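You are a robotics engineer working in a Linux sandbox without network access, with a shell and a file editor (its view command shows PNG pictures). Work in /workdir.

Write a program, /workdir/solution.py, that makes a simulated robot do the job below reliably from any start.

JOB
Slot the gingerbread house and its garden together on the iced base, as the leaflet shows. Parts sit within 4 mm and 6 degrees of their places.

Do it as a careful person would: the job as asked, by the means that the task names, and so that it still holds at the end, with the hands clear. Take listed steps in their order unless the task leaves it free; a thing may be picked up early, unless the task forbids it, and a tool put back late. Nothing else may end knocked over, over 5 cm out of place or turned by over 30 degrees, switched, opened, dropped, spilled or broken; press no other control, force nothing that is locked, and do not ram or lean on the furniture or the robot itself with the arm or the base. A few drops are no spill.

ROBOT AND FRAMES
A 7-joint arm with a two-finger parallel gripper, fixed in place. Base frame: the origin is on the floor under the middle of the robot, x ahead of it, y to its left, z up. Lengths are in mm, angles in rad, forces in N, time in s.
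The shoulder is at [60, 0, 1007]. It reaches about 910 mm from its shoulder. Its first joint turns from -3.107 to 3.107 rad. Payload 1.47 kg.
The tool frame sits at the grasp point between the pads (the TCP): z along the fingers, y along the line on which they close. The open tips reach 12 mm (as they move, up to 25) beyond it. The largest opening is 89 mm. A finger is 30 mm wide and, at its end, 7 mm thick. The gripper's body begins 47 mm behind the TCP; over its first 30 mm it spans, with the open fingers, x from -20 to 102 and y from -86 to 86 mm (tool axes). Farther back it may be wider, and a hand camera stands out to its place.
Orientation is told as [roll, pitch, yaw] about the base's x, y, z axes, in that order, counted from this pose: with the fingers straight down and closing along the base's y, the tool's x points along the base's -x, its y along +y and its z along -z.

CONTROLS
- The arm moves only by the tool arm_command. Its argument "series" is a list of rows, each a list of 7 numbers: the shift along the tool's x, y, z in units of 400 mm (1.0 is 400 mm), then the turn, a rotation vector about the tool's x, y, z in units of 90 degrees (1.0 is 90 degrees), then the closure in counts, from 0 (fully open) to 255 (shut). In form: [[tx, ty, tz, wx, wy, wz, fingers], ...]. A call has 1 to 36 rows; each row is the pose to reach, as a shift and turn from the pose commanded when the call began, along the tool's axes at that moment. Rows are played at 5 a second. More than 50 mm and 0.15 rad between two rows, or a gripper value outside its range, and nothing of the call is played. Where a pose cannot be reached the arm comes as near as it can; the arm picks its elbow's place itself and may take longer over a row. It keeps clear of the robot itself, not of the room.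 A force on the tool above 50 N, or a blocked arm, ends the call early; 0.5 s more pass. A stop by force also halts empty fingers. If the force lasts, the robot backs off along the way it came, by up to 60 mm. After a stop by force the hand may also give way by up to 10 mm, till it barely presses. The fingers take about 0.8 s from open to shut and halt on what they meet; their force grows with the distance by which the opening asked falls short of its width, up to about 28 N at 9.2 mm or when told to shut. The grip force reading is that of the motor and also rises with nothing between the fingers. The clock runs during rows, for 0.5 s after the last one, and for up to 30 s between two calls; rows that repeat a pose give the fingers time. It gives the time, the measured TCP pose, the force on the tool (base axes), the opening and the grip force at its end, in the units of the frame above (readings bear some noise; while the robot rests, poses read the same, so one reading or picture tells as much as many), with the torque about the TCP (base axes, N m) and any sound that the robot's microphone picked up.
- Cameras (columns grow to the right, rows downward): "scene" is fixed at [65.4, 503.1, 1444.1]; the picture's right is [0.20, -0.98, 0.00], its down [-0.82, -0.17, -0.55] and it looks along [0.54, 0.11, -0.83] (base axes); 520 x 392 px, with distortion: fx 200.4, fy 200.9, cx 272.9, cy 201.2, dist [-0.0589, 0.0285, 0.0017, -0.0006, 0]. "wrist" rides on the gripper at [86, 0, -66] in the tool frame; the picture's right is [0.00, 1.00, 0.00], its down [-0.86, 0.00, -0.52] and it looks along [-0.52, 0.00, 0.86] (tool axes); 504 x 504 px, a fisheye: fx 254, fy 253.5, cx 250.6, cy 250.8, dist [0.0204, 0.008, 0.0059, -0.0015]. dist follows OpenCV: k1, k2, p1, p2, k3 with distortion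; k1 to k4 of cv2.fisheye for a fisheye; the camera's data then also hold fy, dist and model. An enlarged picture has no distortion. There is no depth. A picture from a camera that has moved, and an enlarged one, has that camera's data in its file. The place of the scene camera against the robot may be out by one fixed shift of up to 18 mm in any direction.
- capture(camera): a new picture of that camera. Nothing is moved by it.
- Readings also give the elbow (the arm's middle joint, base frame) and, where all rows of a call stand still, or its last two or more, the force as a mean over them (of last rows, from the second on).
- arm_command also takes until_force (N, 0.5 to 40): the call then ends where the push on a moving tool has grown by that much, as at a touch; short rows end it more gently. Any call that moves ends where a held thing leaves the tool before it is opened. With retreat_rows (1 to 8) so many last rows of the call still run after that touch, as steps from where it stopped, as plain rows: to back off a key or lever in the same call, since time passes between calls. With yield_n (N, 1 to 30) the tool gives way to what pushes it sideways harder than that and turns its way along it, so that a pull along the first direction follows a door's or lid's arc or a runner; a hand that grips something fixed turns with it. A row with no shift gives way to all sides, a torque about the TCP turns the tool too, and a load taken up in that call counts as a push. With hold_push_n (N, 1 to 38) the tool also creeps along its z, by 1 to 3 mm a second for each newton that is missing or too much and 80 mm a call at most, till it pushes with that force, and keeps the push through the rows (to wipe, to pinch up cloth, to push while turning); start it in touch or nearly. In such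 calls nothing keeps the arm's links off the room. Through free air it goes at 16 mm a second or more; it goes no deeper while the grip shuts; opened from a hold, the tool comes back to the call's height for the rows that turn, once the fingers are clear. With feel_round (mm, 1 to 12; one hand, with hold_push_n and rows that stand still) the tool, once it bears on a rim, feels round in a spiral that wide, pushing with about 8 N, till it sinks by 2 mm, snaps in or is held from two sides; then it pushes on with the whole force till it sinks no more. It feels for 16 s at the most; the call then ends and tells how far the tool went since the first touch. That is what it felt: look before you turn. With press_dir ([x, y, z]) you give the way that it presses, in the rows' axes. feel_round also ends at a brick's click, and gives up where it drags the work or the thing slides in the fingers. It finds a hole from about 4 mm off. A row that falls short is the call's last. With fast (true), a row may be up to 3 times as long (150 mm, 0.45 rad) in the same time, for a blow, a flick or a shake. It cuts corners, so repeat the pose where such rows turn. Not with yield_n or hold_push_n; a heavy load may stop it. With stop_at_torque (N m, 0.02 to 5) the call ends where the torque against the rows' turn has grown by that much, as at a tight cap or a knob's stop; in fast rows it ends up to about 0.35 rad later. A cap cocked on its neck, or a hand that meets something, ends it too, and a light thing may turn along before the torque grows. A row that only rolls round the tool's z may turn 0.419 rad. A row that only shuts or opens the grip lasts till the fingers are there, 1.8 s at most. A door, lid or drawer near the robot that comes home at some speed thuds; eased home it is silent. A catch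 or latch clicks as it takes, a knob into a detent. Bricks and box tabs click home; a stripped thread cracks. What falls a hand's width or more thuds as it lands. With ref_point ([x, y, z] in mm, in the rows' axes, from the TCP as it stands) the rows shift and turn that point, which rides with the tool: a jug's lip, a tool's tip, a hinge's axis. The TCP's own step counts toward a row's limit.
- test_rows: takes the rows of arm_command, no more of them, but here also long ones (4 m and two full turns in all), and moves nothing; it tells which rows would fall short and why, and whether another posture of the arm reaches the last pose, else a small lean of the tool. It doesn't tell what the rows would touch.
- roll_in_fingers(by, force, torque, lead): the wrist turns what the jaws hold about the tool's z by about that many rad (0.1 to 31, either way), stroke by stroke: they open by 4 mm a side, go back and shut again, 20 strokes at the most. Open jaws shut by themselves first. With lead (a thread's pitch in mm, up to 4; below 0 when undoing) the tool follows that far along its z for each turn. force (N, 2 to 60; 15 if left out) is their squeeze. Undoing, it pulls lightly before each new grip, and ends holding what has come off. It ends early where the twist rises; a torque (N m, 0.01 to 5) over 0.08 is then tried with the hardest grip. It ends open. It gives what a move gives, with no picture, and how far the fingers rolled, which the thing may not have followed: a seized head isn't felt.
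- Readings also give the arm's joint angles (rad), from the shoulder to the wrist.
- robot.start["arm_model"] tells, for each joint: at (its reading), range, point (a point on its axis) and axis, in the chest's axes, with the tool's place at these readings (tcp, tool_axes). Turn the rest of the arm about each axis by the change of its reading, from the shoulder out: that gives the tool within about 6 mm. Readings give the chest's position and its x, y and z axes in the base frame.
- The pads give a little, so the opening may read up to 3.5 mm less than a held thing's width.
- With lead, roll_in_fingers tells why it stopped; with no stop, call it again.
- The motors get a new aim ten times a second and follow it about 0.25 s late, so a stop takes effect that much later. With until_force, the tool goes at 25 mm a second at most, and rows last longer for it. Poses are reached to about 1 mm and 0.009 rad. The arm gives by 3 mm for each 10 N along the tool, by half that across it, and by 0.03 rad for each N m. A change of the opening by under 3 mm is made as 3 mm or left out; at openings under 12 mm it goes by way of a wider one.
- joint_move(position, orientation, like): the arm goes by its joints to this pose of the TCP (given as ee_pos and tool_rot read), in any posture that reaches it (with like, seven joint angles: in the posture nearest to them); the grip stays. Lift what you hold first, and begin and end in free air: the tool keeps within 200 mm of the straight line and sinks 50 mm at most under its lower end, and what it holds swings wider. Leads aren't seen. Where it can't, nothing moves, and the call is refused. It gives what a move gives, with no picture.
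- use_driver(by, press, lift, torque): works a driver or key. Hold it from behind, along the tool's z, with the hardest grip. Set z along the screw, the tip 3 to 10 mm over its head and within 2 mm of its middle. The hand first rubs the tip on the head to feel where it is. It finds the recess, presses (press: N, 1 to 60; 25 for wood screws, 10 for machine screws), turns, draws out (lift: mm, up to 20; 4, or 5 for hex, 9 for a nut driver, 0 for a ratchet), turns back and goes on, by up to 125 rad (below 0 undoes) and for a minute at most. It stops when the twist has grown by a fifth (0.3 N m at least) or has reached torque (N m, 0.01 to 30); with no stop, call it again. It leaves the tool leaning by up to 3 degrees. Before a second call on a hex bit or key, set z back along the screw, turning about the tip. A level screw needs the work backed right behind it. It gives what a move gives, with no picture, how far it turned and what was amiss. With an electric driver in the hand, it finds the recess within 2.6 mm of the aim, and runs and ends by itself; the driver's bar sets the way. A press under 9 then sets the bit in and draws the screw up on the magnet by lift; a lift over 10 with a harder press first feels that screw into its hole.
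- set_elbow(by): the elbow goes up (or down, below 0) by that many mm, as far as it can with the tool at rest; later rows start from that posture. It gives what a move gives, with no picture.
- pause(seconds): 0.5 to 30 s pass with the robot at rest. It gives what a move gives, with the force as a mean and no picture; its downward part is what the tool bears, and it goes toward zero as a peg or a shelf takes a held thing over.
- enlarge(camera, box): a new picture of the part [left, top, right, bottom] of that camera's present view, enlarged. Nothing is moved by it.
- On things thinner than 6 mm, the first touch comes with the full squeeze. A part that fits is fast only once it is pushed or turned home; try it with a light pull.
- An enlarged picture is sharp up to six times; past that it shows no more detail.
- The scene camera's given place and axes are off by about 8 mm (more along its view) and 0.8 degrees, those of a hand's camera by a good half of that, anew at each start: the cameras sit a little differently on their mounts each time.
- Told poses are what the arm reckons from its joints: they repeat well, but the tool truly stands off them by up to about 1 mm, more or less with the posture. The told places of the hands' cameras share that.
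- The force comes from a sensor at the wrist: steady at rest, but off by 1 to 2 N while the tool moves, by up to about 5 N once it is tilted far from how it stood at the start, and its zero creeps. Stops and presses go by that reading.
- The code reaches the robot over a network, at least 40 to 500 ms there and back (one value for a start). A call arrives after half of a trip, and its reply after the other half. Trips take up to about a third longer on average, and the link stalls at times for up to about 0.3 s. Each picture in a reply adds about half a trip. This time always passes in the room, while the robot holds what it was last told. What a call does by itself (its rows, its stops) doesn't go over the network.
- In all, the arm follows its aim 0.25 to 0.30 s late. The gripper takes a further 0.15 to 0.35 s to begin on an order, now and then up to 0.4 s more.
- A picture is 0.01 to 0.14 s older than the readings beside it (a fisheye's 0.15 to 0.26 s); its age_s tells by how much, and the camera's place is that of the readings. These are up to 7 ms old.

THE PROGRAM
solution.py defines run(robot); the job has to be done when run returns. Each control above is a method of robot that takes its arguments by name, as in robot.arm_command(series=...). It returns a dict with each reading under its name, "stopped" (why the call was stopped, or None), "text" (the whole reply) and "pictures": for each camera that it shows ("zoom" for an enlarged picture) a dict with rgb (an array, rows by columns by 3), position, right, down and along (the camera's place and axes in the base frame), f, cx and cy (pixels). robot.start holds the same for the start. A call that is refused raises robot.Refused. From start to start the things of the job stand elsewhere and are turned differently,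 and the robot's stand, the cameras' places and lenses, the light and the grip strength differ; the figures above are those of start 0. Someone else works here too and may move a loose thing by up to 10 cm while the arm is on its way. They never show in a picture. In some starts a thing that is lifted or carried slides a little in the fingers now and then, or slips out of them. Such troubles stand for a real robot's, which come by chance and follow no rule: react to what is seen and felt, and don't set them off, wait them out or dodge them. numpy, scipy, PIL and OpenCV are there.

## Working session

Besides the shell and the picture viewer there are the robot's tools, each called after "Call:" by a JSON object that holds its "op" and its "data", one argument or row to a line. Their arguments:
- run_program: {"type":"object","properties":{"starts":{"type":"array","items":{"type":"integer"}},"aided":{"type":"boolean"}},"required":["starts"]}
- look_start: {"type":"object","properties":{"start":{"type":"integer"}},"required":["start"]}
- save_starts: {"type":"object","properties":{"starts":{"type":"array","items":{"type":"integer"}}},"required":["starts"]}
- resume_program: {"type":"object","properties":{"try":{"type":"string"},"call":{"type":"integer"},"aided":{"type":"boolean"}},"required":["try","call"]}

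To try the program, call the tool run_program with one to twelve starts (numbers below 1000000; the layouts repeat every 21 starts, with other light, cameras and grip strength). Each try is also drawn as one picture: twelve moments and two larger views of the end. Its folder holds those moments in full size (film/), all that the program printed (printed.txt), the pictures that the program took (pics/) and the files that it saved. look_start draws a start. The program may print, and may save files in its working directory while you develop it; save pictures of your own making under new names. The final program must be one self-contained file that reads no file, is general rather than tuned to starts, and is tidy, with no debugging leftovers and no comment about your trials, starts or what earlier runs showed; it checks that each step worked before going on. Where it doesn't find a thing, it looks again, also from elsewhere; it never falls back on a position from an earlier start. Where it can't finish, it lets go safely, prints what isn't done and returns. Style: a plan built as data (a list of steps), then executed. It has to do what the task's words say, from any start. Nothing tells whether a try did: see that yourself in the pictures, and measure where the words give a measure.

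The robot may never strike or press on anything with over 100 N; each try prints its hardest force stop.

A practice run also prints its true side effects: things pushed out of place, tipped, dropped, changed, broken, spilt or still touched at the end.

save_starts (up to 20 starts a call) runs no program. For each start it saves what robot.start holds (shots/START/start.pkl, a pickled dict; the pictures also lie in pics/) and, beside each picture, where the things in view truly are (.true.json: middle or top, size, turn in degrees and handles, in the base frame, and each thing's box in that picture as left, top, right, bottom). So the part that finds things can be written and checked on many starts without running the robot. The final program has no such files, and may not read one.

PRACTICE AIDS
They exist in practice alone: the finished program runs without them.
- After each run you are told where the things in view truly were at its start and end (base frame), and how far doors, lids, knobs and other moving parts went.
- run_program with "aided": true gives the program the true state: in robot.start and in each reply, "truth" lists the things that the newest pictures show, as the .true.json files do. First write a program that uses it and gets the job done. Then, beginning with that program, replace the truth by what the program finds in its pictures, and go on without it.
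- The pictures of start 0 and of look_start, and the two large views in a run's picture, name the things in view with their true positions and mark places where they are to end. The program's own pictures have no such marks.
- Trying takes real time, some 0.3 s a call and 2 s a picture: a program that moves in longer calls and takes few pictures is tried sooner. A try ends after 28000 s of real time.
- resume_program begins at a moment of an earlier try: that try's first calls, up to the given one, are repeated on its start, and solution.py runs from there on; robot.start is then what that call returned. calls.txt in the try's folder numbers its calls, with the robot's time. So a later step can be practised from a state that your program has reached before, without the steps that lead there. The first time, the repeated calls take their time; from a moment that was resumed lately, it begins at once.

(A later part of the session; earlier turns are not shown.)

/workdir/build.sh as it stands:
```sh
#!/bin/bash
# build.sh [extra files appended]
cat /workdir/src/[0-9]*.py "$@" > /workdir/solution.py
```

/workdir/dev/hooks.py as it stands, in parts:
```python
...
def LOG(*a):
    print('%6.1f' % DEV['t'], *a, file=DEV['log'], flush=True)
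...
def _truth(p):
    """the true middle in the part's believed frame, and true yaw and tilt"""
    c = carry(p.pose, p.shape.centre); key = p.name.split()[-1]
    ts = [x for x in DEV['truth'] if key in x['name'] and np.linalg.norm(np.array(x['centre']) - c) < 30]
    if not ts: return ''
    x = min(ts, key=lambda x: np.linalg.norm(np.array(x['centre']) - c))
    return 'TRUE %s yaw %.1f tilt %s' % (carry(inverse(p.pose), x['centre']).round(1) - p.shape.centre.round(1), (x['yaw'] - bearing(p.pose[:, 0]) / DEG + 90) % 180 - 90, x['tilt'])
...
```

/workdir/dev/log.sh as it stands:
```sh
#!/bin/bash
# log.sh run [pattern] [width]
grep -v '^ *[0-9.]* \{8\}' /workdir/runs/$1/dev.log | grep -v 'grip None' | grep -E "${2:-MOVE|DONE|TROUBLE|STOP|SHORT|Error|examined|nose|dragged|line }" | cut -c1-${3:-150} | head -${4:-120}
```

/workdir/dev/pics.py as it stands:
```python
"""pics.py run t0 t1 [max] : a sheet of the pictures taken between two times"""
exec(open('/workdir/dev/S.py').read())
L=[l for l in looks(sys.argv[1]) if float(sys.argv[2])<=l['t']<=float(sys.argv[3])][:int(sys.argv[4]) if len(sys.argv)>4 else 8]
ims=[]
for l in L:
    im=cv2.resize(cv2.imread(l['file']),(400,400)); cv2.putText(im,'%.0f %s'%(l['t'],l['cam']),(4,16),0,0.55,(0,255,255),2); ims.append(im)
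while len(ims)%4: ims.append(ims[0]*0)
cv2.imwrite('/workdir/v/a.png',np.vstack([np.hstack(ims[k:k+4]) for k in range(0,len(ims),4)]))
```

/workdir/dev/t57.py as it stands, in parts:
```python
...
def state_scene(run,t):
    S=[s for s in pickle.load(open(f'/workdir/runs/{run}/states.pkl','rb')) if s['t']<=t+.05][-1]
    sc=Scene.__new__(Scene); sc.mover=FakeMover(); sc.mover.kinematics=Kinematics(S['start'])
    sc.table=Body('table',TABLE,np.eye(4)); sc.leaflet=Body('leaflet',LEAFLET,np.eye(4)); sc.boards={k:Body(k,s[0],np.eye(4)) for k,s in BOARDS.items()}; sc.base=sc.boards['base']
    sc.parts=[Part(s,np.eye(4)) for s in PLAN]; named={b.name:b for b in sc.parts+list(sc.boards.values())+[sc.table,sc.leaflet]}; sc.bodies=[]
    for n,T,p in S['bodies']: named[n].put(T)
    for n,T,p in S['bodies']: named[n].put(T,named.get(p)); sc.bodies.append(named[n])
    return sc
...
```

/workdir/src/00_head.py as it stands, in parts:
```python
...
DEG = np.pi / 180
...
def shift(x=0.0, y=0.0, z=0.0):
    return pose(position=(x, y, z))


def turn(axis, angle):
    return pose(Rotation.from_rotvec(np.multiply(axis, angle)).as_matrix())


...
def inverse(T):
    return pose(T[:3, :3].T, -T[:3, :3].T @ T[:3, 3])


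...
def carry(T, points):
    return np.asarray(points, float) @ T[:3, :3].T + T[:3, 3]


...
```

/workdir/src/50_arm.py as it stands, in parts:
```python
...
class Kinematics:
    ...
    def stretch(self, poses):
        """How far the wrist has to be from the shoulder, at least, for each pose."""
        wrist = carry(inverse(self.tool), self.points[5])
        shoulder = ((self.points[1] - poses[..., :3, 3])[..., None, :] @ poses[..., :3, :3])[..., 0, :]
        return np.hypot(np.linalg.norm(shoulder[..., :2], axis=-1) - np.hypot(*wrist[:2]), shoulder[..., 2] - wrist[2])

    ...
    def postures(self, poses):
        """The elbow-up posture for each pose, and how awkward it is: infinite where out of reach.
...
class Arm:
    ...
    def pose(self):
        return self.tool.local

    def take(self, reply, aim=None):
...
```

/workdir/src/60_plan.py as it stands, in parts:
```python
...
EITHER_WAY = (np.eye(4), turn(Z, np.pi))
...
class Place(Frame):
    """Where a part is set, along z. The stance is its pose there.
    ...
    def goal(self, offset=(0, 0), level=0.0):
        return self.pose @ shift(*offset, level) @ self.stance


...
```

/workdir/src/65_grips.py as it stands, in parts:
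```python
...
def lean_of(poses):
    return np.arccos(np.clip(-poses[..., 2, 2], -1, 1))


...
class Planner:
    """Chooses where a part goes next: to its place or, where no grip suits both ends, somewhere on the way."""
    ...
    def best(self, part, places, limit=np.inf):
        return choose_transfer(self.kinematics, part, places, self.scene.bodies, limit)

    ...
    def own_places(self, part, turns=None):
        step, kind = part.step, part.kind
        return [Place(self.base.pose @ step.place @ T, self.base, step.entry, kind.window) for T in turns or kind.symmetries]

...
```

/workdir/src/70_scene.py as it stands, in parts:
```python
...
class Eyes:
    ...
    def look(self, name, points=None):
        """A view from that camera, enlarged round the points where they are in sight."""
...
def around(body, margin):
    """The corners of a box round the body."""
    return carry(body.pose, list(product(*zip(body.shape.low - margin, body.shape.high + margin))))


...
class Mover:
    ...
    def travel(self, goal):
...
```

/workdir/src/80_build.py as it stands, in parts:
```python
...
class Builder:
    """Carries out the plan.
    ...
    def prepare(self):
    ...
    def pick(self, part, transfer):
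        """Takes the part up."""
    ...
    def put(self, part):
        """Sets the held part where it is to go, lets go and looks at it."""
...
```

```bash
cd /workdir && cat src/70_scene.py
```

```text
# ---------------------------------------------------------------------------------------------
# Looking, and getting about
# ---------------------------------------------------------------------------------------------

class Eyes:
    """Takes the pictures."""

    def __init__(self, robot, arm):
        self.robot, self.arm, self.wide = robot, arm, robot.start["pictures"]
        self.told_mount = inverse(arm.pose) @ told_pose(self.wide["wrist"])
        self.cameras = {"wrist": Camera(self.told_mount), "scene": Camera(np.eye(4))}
        for name, camera in self.cameras.items():
            camera.gains = grey_gains(self.wide[name]["rgb"])

    def view(self, name, picture):
        carrier = Frame(self.arm.pose if name == "wrist" else told_pose(picture))
        shape = hand(round(self.arm.opening))[name == "scene"]
        return View(picture, self.cameras[name], carrier, Body("hand", shape, self.arm.pose))

    def look(self, name, points=None):
        """A view from that camera, enlarged round the points where they are in sight."""
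        wide = self.view(name, self.wide[name])
        places = np.zeros((0, 2)) if points is None else wide.project(points)
        places = places[wide.shows(places, 0)]
        if len(places):
            size = int(np.clip(np.ptp(places, axis=0).max(), 84, 300))
            corner = np.clip((places.min(0) + places.max(0) - size) / 2, 0, (wide.width - size, wide.height - size))
            left, top = corner.astype(int).tolist()
            picture = self.robot.enlarge(camera=name, box=[left, top, left + size, top + size])["pictures"]["zoom"]
        else:
            picture = self.robot.capture(camera=name)["pictures"][name]
        if name == "wrist":
            self.arm.sighted(told_pose(picture) @ inverse(self.told_mount))
        return self.view(name, picture)


def around(body, margin):
    """The corners of a box round the body."""
    return carry(body.pose, list(product(*zip(body.shape.low - margin, body.shape.high + margin))))


def side_in_sight(part, lenses, bodies):
    """How much of a part's side, or of the snowman's face, can be seen from each of the lenses' places."""
    points = carry(part.pose, part.shape.points[::len(part.shape.points) // 24 + 1])
    sights = unit(lenses[:, None] - points)
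    rays = points[:, None] + sights[:, :, None] * np.arange(5, 125, 5)[:, None]
    size, facing = part.shape.high - part.shape.low, sights @ part.pose[:3, :2]
    seen = -2 * facing[..., 1] if part.kind is SNOWMEN else np.abs(facing) @ unit(size[1::-1])
    for body in bodies:
        if body is not part and body.shape.distance(carry(inverse(body.pose), points), 90).min() < 90:
            seen *= body.shape.distance(carry(inverse(body.pose), rays), 1).min(-1) > 0
    return seen.mean(1)


class Mover:
    """Takes the hand, and what it holds, from place to place without touching anything."""

    ROOM = 16.0
    LENS = np.array([86.0, 0.0, -66.0])
    UNSEEN = (Body("loose things", TABLE, shift(z=TABLE_HEIGHT + 52)),)

    def __init__(self, arm, bodies):
        self.arm, self.kinematics, self.bodies = arm, arm.kinematics, bodies

    def room(self, poses, cap=ROOM, also=()):
        arm, poses = self.arm, np.reshape(poses, (-1, 4, 4))
        others = [body for body in self.bodies if not body.rides_on(arm.tool)] + list(also)
        moving = [(hand(round(arm.opening))[1], np.eye(4))]
        moving += [(body.shape, inverse(arm.pose) @ body.pose) for body in self.bodies if body.rides_on(arm.tool)]
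        return np.min([clearance(shape, poses @ T, others, cap) for shape, T in moving], 0)

    def reaches(self, poses):
        return self.kinematics.postures(poses)[1].max() < np.inf

    def passable(self, poses, room):
        steps = np.array(steps_through(poses, 12, 0.08))
        return self.kinematics.stretch(steps).max() < 642 and self.room(steps, room + 0.1).min() >= room

    def ways_out(self, T):
        """Poses in free air to which a straight move leads from the pose, with their distances, the nearest first."""
        room, outward = min(6, self.room(T)[0]) - 1, self.kinematics.outward(T[:3, 3])
        moves = np.array(list(product((0, 35, 70, 110, 160, 230), (0, 60, 140, -70))))
        distances = np.abs(moves) @ (1, 1.5)
        ways = np.array([shift(*(lift * Z - pull * outward)) @ T for lift, pull in moves])
        free = (self.kinematics.postures(ways)[1] < np.inf) & (self.room(ways, also=self.UNSEEN) >= self.ROOM)
        return [(distances[k], ways[k]) for k in np.argsort(distances) if free[k] and (
            distances[k] == 0 or self.kinematics.stretch(T) > 640 or self.passable([T, ways[k]], room))]

    def route(self, goal):
        """Poses that lead to the goal; none if no way is free."""
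        arm = self.arm
        windings, (distance, angle) = arm.windings(goal, self.kinematics.postures(goal)[0][0]), apart(arm.pose, goal)
        if distance < 130 and angle < 0.5 and not windings:
            if self.passable([arm.pose, goal], min(6, *self.room([arm.pose, goal])) - 1.5):
                return [goal]
        pairs = product(self.ways_out(arm.pose), self.ways_out(goal))
        for (_, out), (_, back) in sorted(pairs, key=lambda pair: pair[0][0] + pair[1][0]):
            sweep = arm.sweep(out, back, windings)
            if self.reaches(sweep[::2]) and self.passable(sweep, self.ROOM - 1):
                return sweep + [goal]
        return []

    def travel(self, goal):
        arm = self.arm
        if not self.reaches(goal):
            raise Trouble("a pose is out of reach")
        for attempt in range(3):
            if self.kinematics.swivel(arm.joints) > 0.35:
                arm.raise_elbow()
            if attempt == 2 or (arm.is_tangled() and (attempt or apart(arm.pose, goal)[0] > 130)):
                self.untangle()
            route = self.route(goal)
            if route and arm.follow(route):
                return
            if arm.stopped if route else not self.ways_out(goal):
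                break
        raise Trouble("the arm didn't get through")

    def lookout(self, heading, lean):
        """The pose, high up, from which the hand camera looks over the table in that direction."""
        foot = shift(*self.kinematics.points[1, :2]) @ turn(Z, np.clip(heading, -2, 2))
        return foot @ shift(330 + 160 * lean, 0, TABLE_HEIGHT + 370) @ tool_turn(0, lean)

    def untangle(self):
        """Goes by the joints, in short stages and along the clearest curve, into the usual posture high up."""
        arm, kinematics = self.arm, self.kinematics
        arm.follow([way for _, way in self.ways_out(arm.pose)[:1]])
        goal = kinematics.postures(self.lookout(bearing(kinematics.outward(arm.pose[:3, 3])), 0))[0][0]
        bulges = np.random.default_rng(0).normal(size=(120, 1, 7)) * np.linspace(0, 0.7, 120)[:, None, None]
        shares = np.linspace(0, 1, 17)[1:, None] ** 1.5
        curves = arm.joints + shares * (goal - arm.joints) + np.sin(np.pi * shares ** 0.7) * bulges
        curves = np.clip(curves, kinematics.low - 0.1, kinematics.high + 0.1)
        tools, points, _ = kinematics.forward(curves.reshape(-1, 7))
        inward = np.linalg.norm(np.stack([tools[:, :2, 3], points[:, 6, :2]]) - kinematics.points[1, :2], axis=2).min(0)
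        danger = (ramp(-self.room(tools, 50), -50, 0) ** 2 + ramp(-inward, -260, -120) ** 2
                  + ramp(-points[:, 3, 2], -TABLE_HEIGHT - 220, -TABLE_HEIGHT - 80) ** 2)
        best = np.argmin(danger.reshape(len(curves), -1).sum(1) + 0.1 * np.linalg.norm(bulges[:, 0], axis=1))
        for k, (T, joints) in enumerate(zip(tools.reshape(len(curves), -1, 4, 4)[best], curves[best]), 1):
            if k == len(shares) or np.abs(joints - arm.joints).max() > 0.3:
                if not arm.jump(T, joints) and arm.stopped:
                    break

    def vantages(self, point, distances, part=None):
        """Goes to one pose after another from which the hand camera sees the point, each from a new side.

        With a part, it prefers poses that show the part's side.
        """
        outward, used = bearing(self.kinematics.outward(point)), []
        leans = [(0, 0), (40, 0), (55, 0)] + [(25, towards) for towards in range(0, 360, 60)]
        turns = np.array([tool_turn(outward + yaw * DEG, lean * DEG, outward + towards * DEG)
                          for yaw in range(-140, 141, 35) for lean, towards in leans])
        sights = unit([(-0.18, 0, 1)] + ([(-0.3, -0.8, 1), (-0.3, 0.8, 1)] if part else []))

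        def angles(A, B):
            return np.arccos(np.clip((np.einsum("kij,ij->k", A[:, :3, :3], B[:3, :3]) - 1) / 2, -1, 1))

        for distance in distances:
            poses = np.concatenate([shift(*point) @ turns @ shift(*-self.LENS - distance * sight) for sight in sights])
            lenses = carry_many(poses, self.LENS[None])[:, 0]
            costs = self.kinematics.postures(poses)[1] + 0.5 * leaning(poses) + 0.3 * angles(poses, self.arm.pose)
            for T, lens in used:
                costs += 2 * ramp(-angles(poses, T), -1.6, 0) + 3 * ramp(unit(lenses - point) @ unit(lens - point), 0.8, 1)
            if part:
                costs -= 7 * side_in_sight(part, lenses, self.bodies)
            costs[self.room(poses, 30) < 30] = np.inf
            for k in np.argsort(costs)[:min(6, np.isfinite(costs).sum())]:
                try:
                    self.travel(poses[k])
                except Trouble:
                    continue
                used.append((poses[k], lenses[k]))
                yield
                break

    def overview(self, heading, lean):
        T = self.lookout(heading, lean)
        if self.arm.pose[2, 3] < TABLE_HEIGHT + 340 or not self.arm.jump(T, self.kinematics.postures(T)[0][0]):
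            self.travel(T)


# ---------------------------------------------------------------------------------------------
# Keeping track of where things are
# ---------------------------------------------------------------------------------------------

# Each board's shape, its marks while nothing has been taken from it, and those that last.
BOARDS = {"base": (BASE, BASE_MARKS, BASE_MARKS), "rack": (RACK, FULL_RACK_MARKS, RACK_MARKS),
          "tray": (TRAY, FULL_TRAY_MARKS, TRAY_MARKS)}
ON_TABLE = freedom((5, 5, 0.03), (0.03, 0.03, 1.5))
JUST_MEASURED = freedom((1.5, 1.5, 0.03), (0.03, 0.03, 0.4))
UNDER_HAND = freedom((5, 5, 1), (0.15, 0.15, 1.5))
UPSETS = (np.eye(4), rocked(X, 11), rocked(X, -11), shift(z=DEPTH), rocked(Y, 7), rocked(Y, -7))


class Scene:
    """Finds the things on the table and measures them."""

    def __init__(self, eyes, mover):
        self.eyes, self.mover, self.bodies = eyes, mover, mover.bodies
        self.table = Body("table", TABLE, shift(z=TABLE_HEIGHT))
        self.boards = {name: Body(name, shape, np.eye(4)) for name, (shape, *_) in BOARDS.items()}
        self.base, self.leaflet = self.boards["base"], Body("leaflet", LEAFLET, np.eye(4))
        self.parts = [Part(step, step.stock, self.boards[step.board]) if step.board else Part(step, np.eye(4))
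                      for step in PLAN]
        self.bodies.append(self.table)
        self.surveyed = False

    def load(self, board):
        return [board] + [part for part in self.parts if part.parent is board]

    def know(self, *bodies):
        self.bodies += [body for body in bodies if body not in self.bodies]

    def forget(self, body):
        self.bodies[:] = [other for other in self.bodies if other is not body]

    def fit(self, views, bodies, free, reach, priors=None):
        """A fit in which boards lie level on the table, and the fixed camera may be a little off."""
        level = {board: spot(*board.position[:2], self.table.position[2] - board.shape.low[2], bearing(board.pose[:, 0]))
                 for board in self.boards.values() if board in free}
        fixed = self.eyes.cameras["scene"]
        if any(view.camera is fixed for view in views):
            free = {fixed: freedom(1.5, 0.02)} | free
        return Fit(views, bodies, free, self.bodies, reach, level | (priors or {}))

    def look_over(self, turns, lean=25):
        """Wide views of the table from high up, round the direction of the base."""
        heading, views = bearing(self.mover.kinematics.outward(self.base.position)), []
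        for angle in turns:
            with suppress(Trouble):
                self.mover.overview(heading + angle * DEG, lean * DEG)
            views.append(self.eyes.look("wrist"))
        return views

    def survey(self):
        """Finds the boards and the leaflet, and calibrates both cameras on them."""
        eyes, height = self.eyes, self.table.position[2]
        first = [eyes.view(name, picture) for name, picture in eyes.wide.items()]
        self.base.local = max((vote([view], BASE_MARKS, height) for view in first), key=lambda found: found[0])[1]
        views = self.look_over((0,), 50) + self.look_over((40, 0, -40))
        for board in self.boards.values():
            self.guess_board(board, views)
            self.know(*self.load(board))
        self.leaflet.local = vote(views, LEAFLET_MARKS, height, 100, 6)[1]
        if clearance(LEAFLET, self.leaflet.pose, self.boards.values(), 5)[0] > -5:
            self.know(self.leaflet)
        for board in self.boards.values():
            self.find_board(board, self.calibrate if board is self.base else self.measure_board)
        self.calibrate_fixed_camera()
        self.surveyed = True
        return views

    def guess_board(self, board, views):
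        _, at_first, lasting = BOARDS[board.name]
        pattern, near = (lasting, board.pose) if self.surveyed else (at_first, None)
        board.local = vote(views, pattern, self.table.position[2], near=near)[1] @ shift(z=BOARD)

    def find_board(self, board, measure):
        """Measures a board where it should be; if it isn't there, looks for it, farther round each time."""
        last = board.local
        for turns in ((), (0, 40, -40), (80, 20, -20, -80), (120, 60, -60, -120)):
            if turns:
                self.guess_board(board, self.look_over(turns))
            if measure(board):
                return
            board.local = last
        raise Trouble(f"the {board.name} isn't to be seen")

    def calibrate(self, base):
        """Measures the base from several sides, and with it the hand camera's mount and colour cast."""
        camera, views, fit = self.eyes.cameras["wrist"], [], None
        for _ in self.mover.vantages(base.position, (320, 220, 220, 220)):
            views.append(self.eyes.look("wrist", around(base, 10)))
            if len(views) == 1:
                self.balance(views[0])
                if self.fit(views, [base], {base: freedom(10, (0.5, 0.5, 3))}, 14).support(base)[1] < 0.5:
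                    return False
        if len(views) > 2:
            fit = self.fit(views, [base], {base: freedom(10, (0.05, 0.05, 3)), camera: freedom(5, 0.6)}, 10,
                           {camera: self.eyes.told_mount})
            self.table.local = shift(z=base.position[2] + BASE.low[2])
        return fit is not None and fit.support(base)[1] > 0.6

    def balance(self, view):
        """Sets a camera's gains so that the icing on the base is white."""
        cells = np.array(list(product(range(-120, 121, 4), range(-100, 101, 4), [0])))
        places = view.project(carry(self.base.pose, cells))
        columns, rows = places[view.shows(places)].astype(int).T
        if len(rows) > 200:
            view.camera.gains = grey_gains(view.picture["rgb"][rows, columns])
            view.balance()

    def calibrate_fixed_camera(self):
        camera = self.eyes.cameras["scene"]
        views = [self.eyes.look("scene", around(board, 25)) for board in self.boards.values()]
        self.balance(views[0])
        for view in views:
            view.balance()
        seen, guessed = vote(views[:1], BASE_MARKS, self.table.position[2])
        offset = self.base.position - guessed[:3, 3] - BOARD * Z
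        if seen > 0.5 and np.linalg.norm(offset) < 50:
            camera.local = shift(*(offset @ views[0].pose[:3, :3]))
        bodies = [body for board in self.boards.values() for body in self.load(board)]
        self.fit(views, bodies, {camera: freedom(15, 1)}, 14, {camera: np.eye(4)})

    def measure_board(self, board):
        """Measures a board and what stands on it from above. Tells whether it is there."""
        for _ in self.mover.vantages(carry(board.pose, board.shape.centre), (320, 260)):
            view = self.eyes.look("wrist", around(board, 20))
            fit = self.fit([view], self.load(board), {board: freedom((10, 10, 1.5), (0.15, 0.15, 3))}, 16)
            found, shares = np.array([fit.support(body) for body in self.load(board)]).T
            if (found[0] > 80 and shares[0] > 0.65) or found.sum() > 0.5 * (found / (shares + 1e-9)).sum() + 20:
                return True
        return False

    def misfits(self, board):
        """The parts on a board that a look from above doesn't show as they should be."""
        for _ in self.mover.vantages(carry(board.pose, board.shape.centre), (300,)):
            fit = self.fit([self.eyes.look("wrist", around(board, 20))], self.load(board), {board: ON_TABLE}, 8)
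            return [part for part in self.load(board)[1:] if fit.support(part)[1] < 0.5]
        return []

    def measure(self, part, closely):
        """Measures a part where it should be, or from afar its board. Tells whether it is there."""
        board = part.parent
        view = self.eyes.look("wrist", around(part, 90 if board and not closely else 30))
        if not board:
            part.put(part.pose, Frame(shift(*part.middle)))
            fit = self.fit([view], [part], {part.parent: ON_TABLE}, 6 if closely else 10)
        elif closely:
            fit = self.fit([view], self.load(board), {part: part.kind.play, board: JUST_MEASURED}, 3.5)
        else:
            fit = self.fit([view], self.load(board), {board: ON_TABLE}, 10)
        found = fit.finds(part) or (board and not closely and fit.finds(board))
        if not found:
            fit.undo()
        part.put(part.pose, board)
        return found

    def measure_held(self, part, place, wary):
        """Measures how the part lies in the fingers, and the board under it. Tells whether the board is there.

        The hand camera judges heights poorly. So the part is taken to sit as deep in the fingers as it
        did, unless a wary look with both cameras shows plainly that it has slid.
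        """
        board, goal, hold = place.parent, Body("", part.shape, place.goal()), part.parent
        near = [body for body in self.load(board)[1:] if np.linalg.norm(body.position - goal.position) < 110]
        view = self.eyes.look("wrist", np.r_[around(part, 8), around(goal, 20)])

        def fitted(views, slid, reach):
            free = {board: UNDER_HAND, hold: hold.play(slid)} | {body: freedom(0.5, 0.3) for body in near}
            fit = self.fit(views, [board, part] + near, free, reach, {hold: hold.likeliest()})
            found = any(fit.finds(body) for body in [board] + near)
            fit.undo(near if found else free)
            return fit, found

        if wary and hold.flat:
            fit, _ = fitted([view, self.eyes.look("scene", around(goal, 70))], True, 8)
            slip = between(fit.before[hold], hold.local)
            if not (fit.finds(part) and (hold.felt or slip[2] < -4 or abs(slip[4]) > 2.3 * DEG)):
                hold.local = fit.before[hold]
        fit, found = fitted([view], False, 5)
        if part.kind is CANES and hold.flat:
            self.count_stripes(view, part, fit.before[hold])
        hold.measured |= found
        return found

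    def count_stripes(self, view, cane, before):
        """Finds the tilt of a held cane. Its stripes look alike, so the fit starts from several."""
        hold, results = cane.parent, []
        start = before @ shift(y=between(before, hold.local)[1])
        for angle in (0, 3, -3, 6, -6):
            hold.local = start @ turn(Y, angle * DEG)
            fit = self.fit([view], [cane], {hold: freedom((1.5, 0.05, 0.02), (0.15, 3, 0.15))}, 2.5, {hold: start})
            results.append((fit.support(cane)[0] * (1 - 0.01 * abs(angle)), hold.local))
        hold.local = max(results, key=lambda result: result[0])[1]

    def examine(self, part, from_here=False):
        """Tells whether a part is about where it should be, and measures it."""
        if part.kind is not SNOWMEN:
            return bool(self.look_round(part, from_here))
        for _ in range(3):
            views = self.look_round(part)
            if not views:
                return False
            before = part.pose
            if not self.find_nose(part, views):
                part.local = part.local @ turn(Z, 120 * DEG)
            if apart(before, part.pose)[1] < 25 * DEG:
                break
        return True

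    def look_round(self, part, from_here=False):
        """Measures a part from two sides. Returns the views, if they show it."""
        points, board = around(part, 25), part.parent
        views = [self.eyes.look("wrist", points)] if from_here else []
        for _ in self.mover.vantages(points.mean(0), [200] * (2 - len(views)), part):
            views.append(self.eyes.look("wrist", points))
        if not views:
            return []
        free = {part: part.kind.misfit if board else freedom(3, 5)}
        if board:
            free |= {board: ON_TABLE} | {view.carrier: freedom(0.5, 0.12) for view in views}
        believed, best, found = part.local, 0.0, {}
        for k, upset in enumerate(UPSETS):
            part.local = believed @ upset
            fit = self.fit(views, self.load(board) if board else [part], free, 6)
            share = fit.support(part)[1] - 0.15 * (k > 0)
            if fit.finds(part) and share > max(best, 0.4) and not (board and fit.doubts(part)):
                best, found = share, {frame: frame.local for frame in free}
            fit.undo()
            if best > 0.65:
                break
        for frame, local in ({part: believed} | found).items():
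            frame.local = local
        if found and not board:
            self.lay_level(part)
        return views if found else []

    def relief(self):
        """The height of the table, or of a board, in each cell of the map, and whether a slot is there."""
        height = self.table.position[2]
        low, high = (np.array([board.shape.distance(carry(inverse(board.pose), plane(height + z))) < 0
                               for board in self.boards.values()]) for z in (4, 16))
        relief = np.max([np.where(cells, board.position[2], height) for cells, board in zip(low, self.boards.values())], 0)
        return relief, maximum_filter((low & ~high).any(0), 3)

    def lay_level(self, part):
        """Takes a part that is seen all but at rest on the table or on a board to lie just so."""
        up, middle = part.level_side(), part.middle
        if up is not None:
            T = stood(part.shape, turn(np.cross(up, Z), 1) @ pose(part.pose[:3, :3]))
            ground = [self.table] + list(self.boards.values())
            for floor in [body.position[2] for body in ground]:
                there = shift(*middle[:2], floor) @ T
                if abs(carry(there, part.shape.centre)[2] - middle[2]) < 3:
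                    if abs(clearance(part.shape, there, ground, 1)[0]) < 0.5:
                        return part.put(there)

    def find(self, part, views=()):
        """Searches for a part that isn't where it should be. Tells whether it is found."""
        self.forget(part)
        tried = []
        for point in self.hunches(part, views):
            if sum(np.linalg.norm(point - other) < 30 for other in tried) < 2:
                tried.append(point)
                if self.identify(part, point):
                    return True
        return False

    def hunches(self, part, views):
        """Where to look for a part: wherever something stands out, and on the boards.

        With no views to start from, the part was seen before, and the search spreads from there.
        """
        height, last = self.table.position[2] + 28, None if views else part.middle[:2]
        if not views:
            yield np.r_[last, height]
        for turns in ((0, 40, -40), (20, -20, -65, 65), (0, 45, 90, -45, -90)):
            points = list(self.oddities(views or self.look_over(turns), height)[:4])
            points += [np.r_[carry(board.pose, board.shape.centre)[:2], height] for board in self.boards.values()]
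            yield from points if last is None else sorted(points, key=lambda point: np.linalg.norm(point[:2] - last))
            views = ()

    def oddities(self, views, height):
        """Points within reach where the views show something unknown on the table, the plainest first."""
        known, cells = [body for body in self.bodies if body is not self.table], plane(height)
        busy, seen = sum(corners_and_curves(view, view.cover(known + [view.hand], 4) | view.cover(
            [body for body in known if body is self.leaflet], 20), height) for view in views)
        reach = np.linalg.norm((cells - self.mover.kinematics.points[1])[..., :2], axis=-1)
        score = busy / (seen + 1) * (reach > 250) * (reach < 950)
        for body in known:
            if body.parent is None:
                margin = 28 if body is self.leaflet else 8
                score *= body.shape.distance(carry(inverse(body.pose), cells - 18 * Z), 30) > margin
        peaks = (score == maximum_filter(score, 19)) & (score > 0.03)
        return cells[peaks][np.argsort(-score[peaks])]

    def identify(self, part, point):
        """Looks from several sides whether the part is near the point, and measures how it lies.

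        Where something like it shows, but not how it lies, it looks again, at that thing's side.
        """
        views = []
        for count, radius in ((3, 140), (2, part.shape.radius + 55), (2, part.shape.radius + 55)):
            area = point + np.c_[np.r_[circle(radius), circle(radius / 2)], np.zeros(48)]
            vantages = self.mover.vantages(point, [240] * count, part if views else None)
            views = views[-2:] + [self.eyes.look("wrist", area) for _ in vantages]
            likely, fits = self.recognise(part, point, views) if len(views) > 1 else (False, False)
            if fits:
                self.know(part)
                if part.kind is SNOWMEN:
                    self.find_nose(part, views)
                if self.examine(part):
                    return True
                self.forget(part)
            if not (likely or fits):
                return False
            point = part.middle
        return False

    def recognise(self, part, point, views):
        """Tells whether the views show something like the part, and whether its outline fits; if so, puts it there."""
        known = [body for body in self.bodies if body is not self.table]
        ghost, middle = Body(part.name, part.shape, np.eye(4)), shift(*part.shape.centre)

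        def tried(T):
            ghost.put(T, Frame(T @ middle))
            fit = Fit(views, [ghost], {ghost.parent: freedom(4, 6)}, self.bodies + [ghost], 4)
            found, share = fit.support(ghost)
            if part.kind is CANES:
                share = min(share, 1.6 * fit.support(ghost, top=40)[1])
            gap = clearance(part.shape, ghost.pose, self.bodies, 10)[0]
            adrift = max(ramp(gap, 2.5, 8), ramp(-gap, 2, 4))
            found *= all(np.mean(body.shape.distance(carry(inverse(body.pose) @ ghost.pose, part.shape.points)) < 1) < 0.6
                         for body in known if isinstance(body, Part))
            found *= np.linalg.norm(ghost.position[:2] - self.mover.kinematics.points[1, :2]) < 950
            return found * share ** 2 * (1 - 0.8 * adrift), found > 30 and share > 0.55, ghost.pose

        def best(results):
            return max(results, key=lambda result: result[0])

        sheets = [Sheet(view, part.shape, point, known) for view in views]
        poses = np.array(likely_poses(sheets, part.kind, point, *self.relief()) + [part.pose])
        agreement = sum(sheet.agreement(poses) for sheet in sheets)
        first = best(map(tried, poses))
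        alike = first[2] @ part.kind.lookalikes
        alike = alike[np.argsort(-sum(sheet.agreement(alike) for sheet in sheets))[:24]]
        _, fits, T = best([first, *map(tried, alike)])
        likely = agreement.max() > 0.3
        if fits or likely:
            part.put(T if fits else poses[agreement.argmax()])
        return likely, fits

    def find_nose(self, snowman, views):
        """Turns the snowman about his axis to where the views show his nose. Tells whether they do."""
        angles, nose = np.arange(0, 360, 1.5) * DEG, np.array([(0, -y, 38) for y in (12.2, 13.2, 14.2)])
        points = carry_many(snowman.pose @ np.array([turn(Z, angle) for angle in angles]), nose)
        score = np.zeros(len(angles))
        for view in views:
            depth, _ = view.trace(points[:, 1], [Body("", Shape(*SNOWMAN.solids[:-1]), snowman.pose)])
            clear = depth > np.linalg.norm(points[:, 1] - view.pose[:3, 3], axis=1)
            score += clear * likeness(ORANGE, view.sample(view.project(points))).mean(1)
        score = gaussian_filter1d(score, 2.5, mode="wrap")
        if score.max() > 0.25:
            snowman.local = snowman.local @ turn(Z, angles[score.argmax()])
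        return score.max() > 0.25
```

```bash
cd /workdir && python3 dev/pics.py 040_start73 930 968 6
```

```text
(no output)
```

View /workdir/v/a.png

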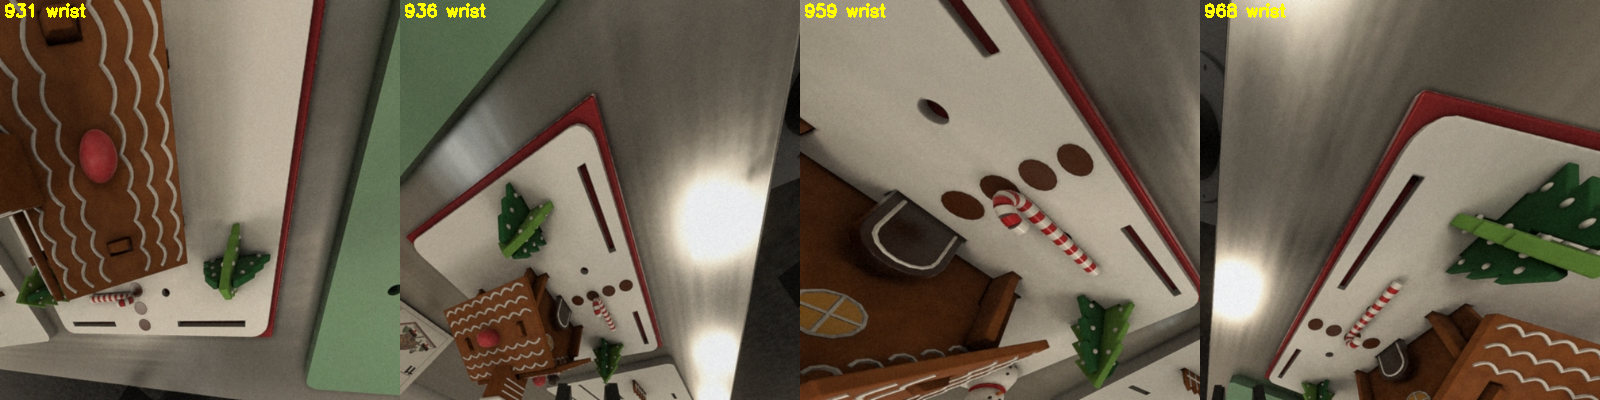

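```bash
cd /workdir && cat > dev/b41.py <<'E'
def _firm(self):
    self.prepare()
    for k, sq in ((6, 6.0), (7, 14.0), (8, 14.0)):
        p = self.scene.parts[k]; p.kind.squeeze = sq
        LOG('MOVE', p.name)
        tr = self.planner.best(p, self.planner.own_places(p))
        try:
            self.pick(p, tr); hold = p.parent
            self.arm.take(self.arm.robot.pause(seconds=3)); LOG('  after', self.arm.opening, self.arm.grip_force)
            self.mover.travel(shift(z=60) @ self.arm.pose @ turn(X, 0.7)); self.arm.take(self.arm.robot.pause(seconds=2))
            self.scene.eyes.look('wrist', around(p, 10)); LOG('  after', self.arm.opening, self.arm.grip_force, _truth(p), p.pose[2,:3])
            hold.place = Place(hold.origin.pose, None, 0); self.put(p)
        except Trouble: pass
Builder.build = _firm
E
./build.sh dev/hooks.py dev/b41.py; grep -h "closed" runs/040_start7[013]/dev.log runs/040_start6[456]/dev.log | awk '$3>15 && $3<33 {printf "%s/%s ", $3,$5}'
```

```text
22.9/21.3 17.0/7.0 17.0/6.5 17.8/6.0 17.0/5.7 30.0/9.7 21.1/16.6 17.3/5.8 17.3/7.2 29.4/9.3 22.0/26.8 17.2/9.3 17.2/10.8 29.6/12.9 23.7/22.5 23.2/21.8 17.3/6.5 17.3/7.2 30.1/9.3 29.5/27.2 22.1/27.2 22.1/27.2 17.2/7.7 17.2/8.7 29.5/9.8 22.7/27.3 17.3/9.2 17.3/9.6 29.6/12.4 
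```

Call:
{"op": "run_program", "data": {
  "starts": [71],
  "aided": true
}}

```text
start 71: the program ran to its end; ended at 245 s after 91 calls; force stops 0; side effects: gh roof1 broken; gh chimney broken; picture: runs/041_start71/film.png
truly, at the start (base frame, mm): iced house base middle [530.0, 199.0, 750.0], turned -53.0 degrees; gingerbread side wall middle [385.0, 606.0, 780.0], turned -57.0 degrees; gingerbread gable middle [435.0, 639.0, 803.0], turned -57.0 degrees; dark tree half middle [316.0, 602.0, 782.0], turned -57.0 degrees; light tree half middle [389.0, 490.0, 787.0], turned -57.0 degrees; gingerbread fence middle [284.0, 541.0, 767.0], turned -57.0 degrees; gingerbread roof panel middle [752.0, 79.0, 772.0], turned -45.0 degrees; candy cane middle [657.0, 15.0, 782.0], turned -45.0 degrees; gingerbread side wall middle [457.0, 495.0, 780.0], turned -57.0 degrees; gingerbread gable middle [507.0, 528.0, 803.0], turned -57.0 degrees; dark tree half middle [352.0, 547.0, 782.0], turned -57.0 degrees; light tree half middle [425.0, 434.0, 787.0], turned -57.0 degrees; gingerbread fence middle [356.0, 430.0, 767.0], turned -57.0 degrees; gingerbread roof panel middle [843.0, -11.0, 772.0], turned -45.0 degrees; candy cane middle [699.0, -27.0, 782.0], turned -45.0 degrees; chocolate door middle [274.0, 455.0, 773.0], turned -57.0 degrees
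truly, at the end (base frame, mm): iced house base middle [530.0, 199.0, 750.0], turned -53.0 degrees; gingerbread side wall middle [385.0, 606.0, 780.0], turned -57.0 degrees; gingerbread gable middle [435.0, 639.0, 803.0], turned -57.0 degrees; dark tree half middle [316.0, 602.0, 782.0], turned -57.0 degrees; light tree half middle [389.0, 490.0, 787.0], turned -57.0 degrees; gingerbread fence middle [284.0, 541.0, 767.0], turned -57.0 degrees; gingerbread roof panel middle [754.0, 109.0, 772.0], turned -46.0 degrees; candy cane middle [657.0, 15.0, 782.0], turned -45.0 degrees; gingerbread side wall middle [457.0, 495.0, 780.0], turned -57.0 degrees; gingerbread gable middle [507.0, 528.0, 803.0], turned -57.0 degrees; dark tree half middle [352.0, 547.0, 782.0], turned -57.0 degrees; light tree half middle [425.0, 434.0, 787.0], turned -57.0 degrees; gingerbread fence middle [356.0, 430.0, 767.0], turned -57.0 degrees; gingerbread roof panel middle [843.0, -11.0, 772.0], turned -45.0 degrees; candy cane middle [699.0, -27.0, 782.0], turned -45.0 degrees; chocolate door middle [274.0, 455.0, 773.0], turned -57.0 degrees
Not in place: left side wall, right side wall, door, back gable, front gable, snowman, left roof panel, right roof panel, chimney, left dark tree half, right dark tree half, left light tree half, right light tree half, left candy cane, right candy cane, left fence, right fence.
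```

```bash
cd /workdir && dev/log.sh 041_start71 "MOVE|closed|after|TROUBLE|STOP|SOUND|examined" 170 40; grep -h "closed" runs/0{3[2-9],40}*/dev.log | awk '$3>15 && $3<19 {print $5}' | sort -n | tail -5 | tr '\n' ' '; echo; for f in runs/0{3[2-9],40}*/dev.log; do awk '/MOVE/{p=$3} /closed/ && p=="chimney" {print $5}' $f; done | sort -n | tail -4 | tr '\n' ' '
```

```text
 108.8   examined True [ 390.3 -204.   -12.6   -0.1    0.1 -141.8] 
 108.8 MOVE left roof panel
 136.9   closed 16.6 F 11.8 joints [ 0.36  0.95 -0.42  1.22  0.56  0.94  2.16]
 142.9   after 16.6 11.8
 159.2   after 16.6 11.9 TRUE [-0.  -0.6  1.6] yaw -0.3 tilt 39 [0.63 0.05 0.77]
 183.0   examined False [ 158.3   63.5 -224.7    2.7   39.7    7. ] TRUE [-20.2  21.6  -0.1] yaw -0.9 tilt 0
 183.0 TROUBLE the left roof panel isn't where it was put
 183.0 MOVE right roof panel
 195.8   closed 15.4 F 27.1 joints [ 0.01  1.18 -0.26  0.84  0.81  0.93  1.86]
 201.8   after 14.1 23.9
 201.8 TROUBLE a pose is out of reach
 201.8 MOVE chimney
 220.1   closed 25.0 F 21.7 joints [-0.07  0.7  -0.09  1.56  0.07  0.88 -0.98]
 223.4 TROUBLE the fingers missed the chimney
 234.4   STOP stopped in row 9: the force on the tool changed by as much as was aske [0.4, -0.1, 1.0] w 40.6
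10.5 10.7 10.8 10.9 27.7 
12.4 12.9 12.9 14.0 
```

```bash
cd /workdir && cat > dev/t58.py <<'E'
exec(open('/workdir/dev/t57.py').read().split("if __name__")[0])
for run,t,k in (('040_start69',984.8,7),('040_start72',588.4,6),('040_start72',861.1,7)):
    sc=state_scene(run,t); pl=Planner(sc); p=sc.parts[k]; K=sc.mover.kinematics
    print(run,p.name,'wrist',carry(inverse(K.tool),K.points[5]).round(),K.high[3])
    for pla in pl.own_places(p)[:1]:
      for b in range(-60,61,10):
        row=[]
        for s in (1,-1):
            g=shift(z=13)@turn(X,b*DEG)@pose(np.c_[s*Y,s*X,-Z])@shift(z=-20)
            T=pla.goal()@g; P=np.array([T,pla.goal(level=21)@g,T@shift(z=-45)])
            q,w=K.postures(P)
            pick=[K.postures(np.array([p.pose@F@g,p.pose@F@g@shift(z=-45)]))[1].max() for F in EITHER_WAY]
            row.append('st %s w %s q5,6 %.1f %.1f pick %s'%(K.stretch(P).round(),w.round(1),q[0,4],q[0,5],np.round(pick,1)))
        print(b,'lean %.0f'%(lean_of(T)/DEG),' | '.join(row))
E
./build.sh dev/hooks.py; python3 dev/t58.py
```

```text
040_start69 right roof panel wrist [  62.  -44. -247.] 3.0090500000000002
-60 lean 67 st [250. 236. 256.] w [6.3 7.8 5. ] q5,6 1.4 1.2 pick [inf inf] | st [250. 236. 256.] w [7.7 9.4 6.7] q5,6 1.4 1.2 pick [inf inf]
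-50 lean 61 st [212. 198. 211.] w [11.6  inf 11.1] q5,6 1.5 1.0 pick [inf inf] | st [212. 198. 211.] w [13.3  inf 13.2] q5,6 1.5 1.0 pick [inf inf]
-40 lean 54 st [181. 167. 170.] w [inf inf inf] q5,6 -2.7 -0.3 pick [3.2 inf] | st [181. 167. 170.] w [inf inf inf] q5,6 0.8 -0.0 pick [4.8 inf]
-30 lean 48 st [159. 145. 139.] w [inf inf inf] q5,6 -2.1 -0.6 pick [0.  7.8] | st [159. 145. 139.] w [inf inf inf] q5,6 1.0 -0.3 pick [1.7 8. ]
-20 lean 44 st [148. 133. 121.] w [inf inf inf] q5,6 -2.4 0.1 pick [0.  4.7] | st [148. 133. 121.] w [inf inf inf] q5,6 1.6 0.3 pick [1.6 4.8]
-10 lean 41 st [146. 132. 117.] w [inf inf inf] q5,6 -2.8 0.0 pick [0. 1.] | st [146. 132. 117.] w [inf inf inf] q5,6 1.0 -0.7 pick [1.4 1. ]
0 lean 40 st [153. 140. 129.] w [inf inf inf] q5,6 -2.2 0.1 pick [0. 1.] | st [153. 140. 129.] w [inf inf inf] q5,6 -0.9 -0.5 pick [1. 0.]
10 lean 41 st [170. 159. 154.] w [inf inf inf] q5,6 -1.7 0.3 pick [1.  1.4] | st [170. 159. 154.] w [inf inf inf] q5,6 -1.6 0.2 pick [1. 0.]
20 lean 44 st [197. 188. 191.] w [inf inf inf] q5,6 -1.4 0.6 pick [4.8 1.6] | st [197. 188. 191.] w [inf inf inf] q5,6 -1.4 0.6 pick [4.7 0. ]
30 lean 48 st [232. 224. 235.] w [ 9.9 11.1  9.5] q5,6 -1.3 0.9 pick [8.  1.7] | st [232. 224. 235.] w [8.  8.8 6.9] q5,6 -1.3 0.9 pick [7.8 0. ]
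40 lean 54 st [272. 263. 282.] w [5.1 5.9 4.1] q5,6 -1.2 1.1 pick [inf 4.8] | st [272. 263. 282.] w [3.4 3.9 2.1] q5,6 -1.2 1.1 pick [inf 3.2]
50 lean 60 st [314. 305. 331.] w [2.3 2.6 1.9] q5,6 -1.1 1.3 pick [inf inf] | st [314. 305. 331.] w [0.7 0.8 0.1] q5,6 -1.1 1.3 pick [inf inf]
60 lean 67 st [357. 347. 379.] w [1.6 1.7 1.9] q5,6 -1.0 1.4 pick [inf inf] | st [357. 347. 379.] w [0. 0. 0.] q5,6 -1.0 1.4 pick [inf inf]
040_start72 left roof panel wrist [  39.  -65. -247.] 3.0090500000000002
-60 lean 67 st [573. 585. 597.] w [0. 0. 0.] q5,6 0.9 1.7 pick [inf inf] | st [573. 585. 597.] w [0. 0. 0.] q5,6 0.9 1.7 pick [inf inf]
-50 lean 60 st [592. 606. 619.] w [0.  0.  0.2] q5,6 0.8 1.8 pick [inf inf] | st [592. 606. 619.] w [0.  0.  0.2] q5,6 0.8 1.8 pick [inf inf]
-40 lean 54 st [611. 625. 639.] w [0.  0.7 2.7] q5,6 0.6 1.8 pick [ inf 10.3] | st [611. 625. 639.] w [0.  0.7 2.7] q5,6 0.6 1.8 pick [ inf 10.9]
-30 lean 48 st [627. 642. 657.] w [1.  3.3 inf] q5,6 0.5 1.9 pick [inf inf] | st [627. 642. 657.] w [1.  3.3 inf] q5,6 0.5 1.9 pick [inf inf]
-20 lean 44 st [642. 657. 673.] w [3.2 inf inf] q5,6 0.4 2.0 pick [1.  3.4] | st [642. 657. 673.] w [3.2 inf inf] q5,6 0.4 2.0 pick [2.9 3.5]
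-10 lean 41 st [654. 669. 686.] w [inf inf inf] q5,6 -1.4 2.4 pick [0.  1.1] | st [654. 669. 686.] w [inf inf inf] q5,6 0.2 2.2 pick [1.8 0.1]
0 lean 40 st [663. 678. 696.] w [inf inf inf] q5,6 -1.3 2.5 pick [0.  1.6] | st [663. 678. 696.] w [inf inf inf] q5,6 0.1 2.0 pick [1.6 0. ]
10 lean 41 st [669. 684. 703.] w [inf inf inf] q5,6 -1.3 2.6 pick [0.1 1.8] | st [669. 684. 703.] w [inf inf inf] q5,6 -0.0 2.3 pick [1.1 0. ]
20 lean 44 st [672. 687. 707.] w [inf inf inf] q5,6 -1.5 3.0 pick [3.5 2.9] | st [672. 687. 707.] w [inf inf inf] q5,6 -0.2 2.3 pick [3.4 1. ]
30 lean 48 st [672. 686. 707.] w [inf inf inf] q5,6 -1.4 3.0 pick [inf inf] | st [672. 686. 707.] w [inf inf inf] q5,6 -0.3 2.3 pick [inf inf]
40 lean 54 st [669. 682. 703.] w [inf inf inf] q5,6 -1.4 3.0 pick [10.9  inf] | st [669. 682. 703.] w [inf inf inf] q5,6 -0.4 2.2 pick [10.3  inf]
50 lean 61 st [662. 674. 696.] w [inf inf inf] q5,6 -1.3 3.0 pick [inf inf] | st [662. 674. 696.] w [inf inf inf] q5,6 -0.6 2.3 pick [inf inf]
60 lean 67 st [652. 663. 685.] w [inf inf inf] q5,6 -1.3 3.0 pick [inf inf] | st [652. 663. 685.] w [inf inf inf] q5,6 -0.7 2.2 pick [inf inf]
040_start72 right roof panel wrist [  39.  -65. -247.] 3.0090500000000002
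-60 lean 67 st [315. 300. 314.] w [2.2 2.7 1.8] q5,6 1.5 1.2 pick [inf inf] | st [315. 300. 314.] w [4.1 4.7 3.8] q5,6 1.5 1.2 pick [inf inf]
-50 lean 61 st [281. 267. 273.] w [4.3 5.3 4.4] q5,6 1.6 1.0 pick [inf 4.8] | st [281. 267. 273.] w [6.3 inf inf] q5,6 1.6 1.0 pick [inf 5.1]
-40 lean 54 st [255. 240. 238.] w [7.1 8.5 8.3] q5,6 1.7 0.7 pick [inf 4.8] | st [255. 240. 238.] w [9.1 inf inf] q5,6 1.7 0.7 pick [inf 5.2]
-30 lean 48 st [237. 223. 213.] w [10.3 12.1 12.6] q5,6 1.9 0.5 pick [inf 2.5] | st [237. 223. 213.] w [12.2  inf  inf] q5,6 1.9 0.5 pick [inf 2.8]
-20 lean 44 st [228. 214. 199.] w [inf inf inf] q5,6 -2.3 0.1 pick [inf 0.4] | st [228. 214. 199.] w [inf inf inf] q5,6 1.6 0.2 pick [inf 0.4]
-10 lean 41 st [227. 213. 198.] w [inf inf inf] q5,6 -2.9 -0.0 pick [inf 0.2] | st [227. 213. 198.] w [inf inf inf] q5,6 -0.2 -0.4 pick [inf  0.]
0 lean 40 st [233. 220. 207.] w [inf inf inf] q5,6 -2.1 0.1 pick [0.  0.7] | st [233. 220. 207.] w [inf inf inf] q5,6 0.9 -0.4 pick [0.7 0. ]
10 lean 41 st [248. 237. 229.] w [11.8  inf  inf] q5,6 -1.7 0.3 pick [ 0. inf] | st [248. 237. 229.] w [10.1 11.  10.8] q5,6 -1.7 0.3 pick [0.2 inf]
20 lean 44 st [272. 261. 261.] w [ 6.6 13.6 10.2] q5,6 -1.5 0.6 pick [0.4 inf] | st [272. 261. 261.] w [4.5 5.2 4.8] q5,6 -1.5 0.6 pick [0.4 inf]
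30 lean 48 st [303. 293. 300.] w [inf 7.  5.4] q5,6 -1.3 0.8 pick [2.8 inf] | st [303. 293. 300.] w [2.  2.3 1.7] q5,6 -1.3 0.8 pick [2.5 inf]
40 lean 54 st [340. 330. 345.] w [3.3 4.  4.1] q5,6 -1.3 1.1 pick [5.2 inf] | st [340. 330. 345.] w [0.8 0.7 0.4] q5,6 -1.2 1.0 pick [4.8 inf]
50 lean 60 st [380. 370. 392.] w [2.8 3.  2.8] q5,6 -1.2 1.3 pick [5.1 inf] | st [380. 370. 392.] w [0.5 0.4 0.1] q5,6 -1.1 1.3 pick [4.8 inf]
60 lean 67 st [422. 411. 439.] w [2.5 2.5 2.5] q5,6 -1.1 1.5 pick [inf inf] | st [422. 411. 439.] w [0.2 0.1 0. ] q5,6 -1.1 1.4 pick [inf inf]
```

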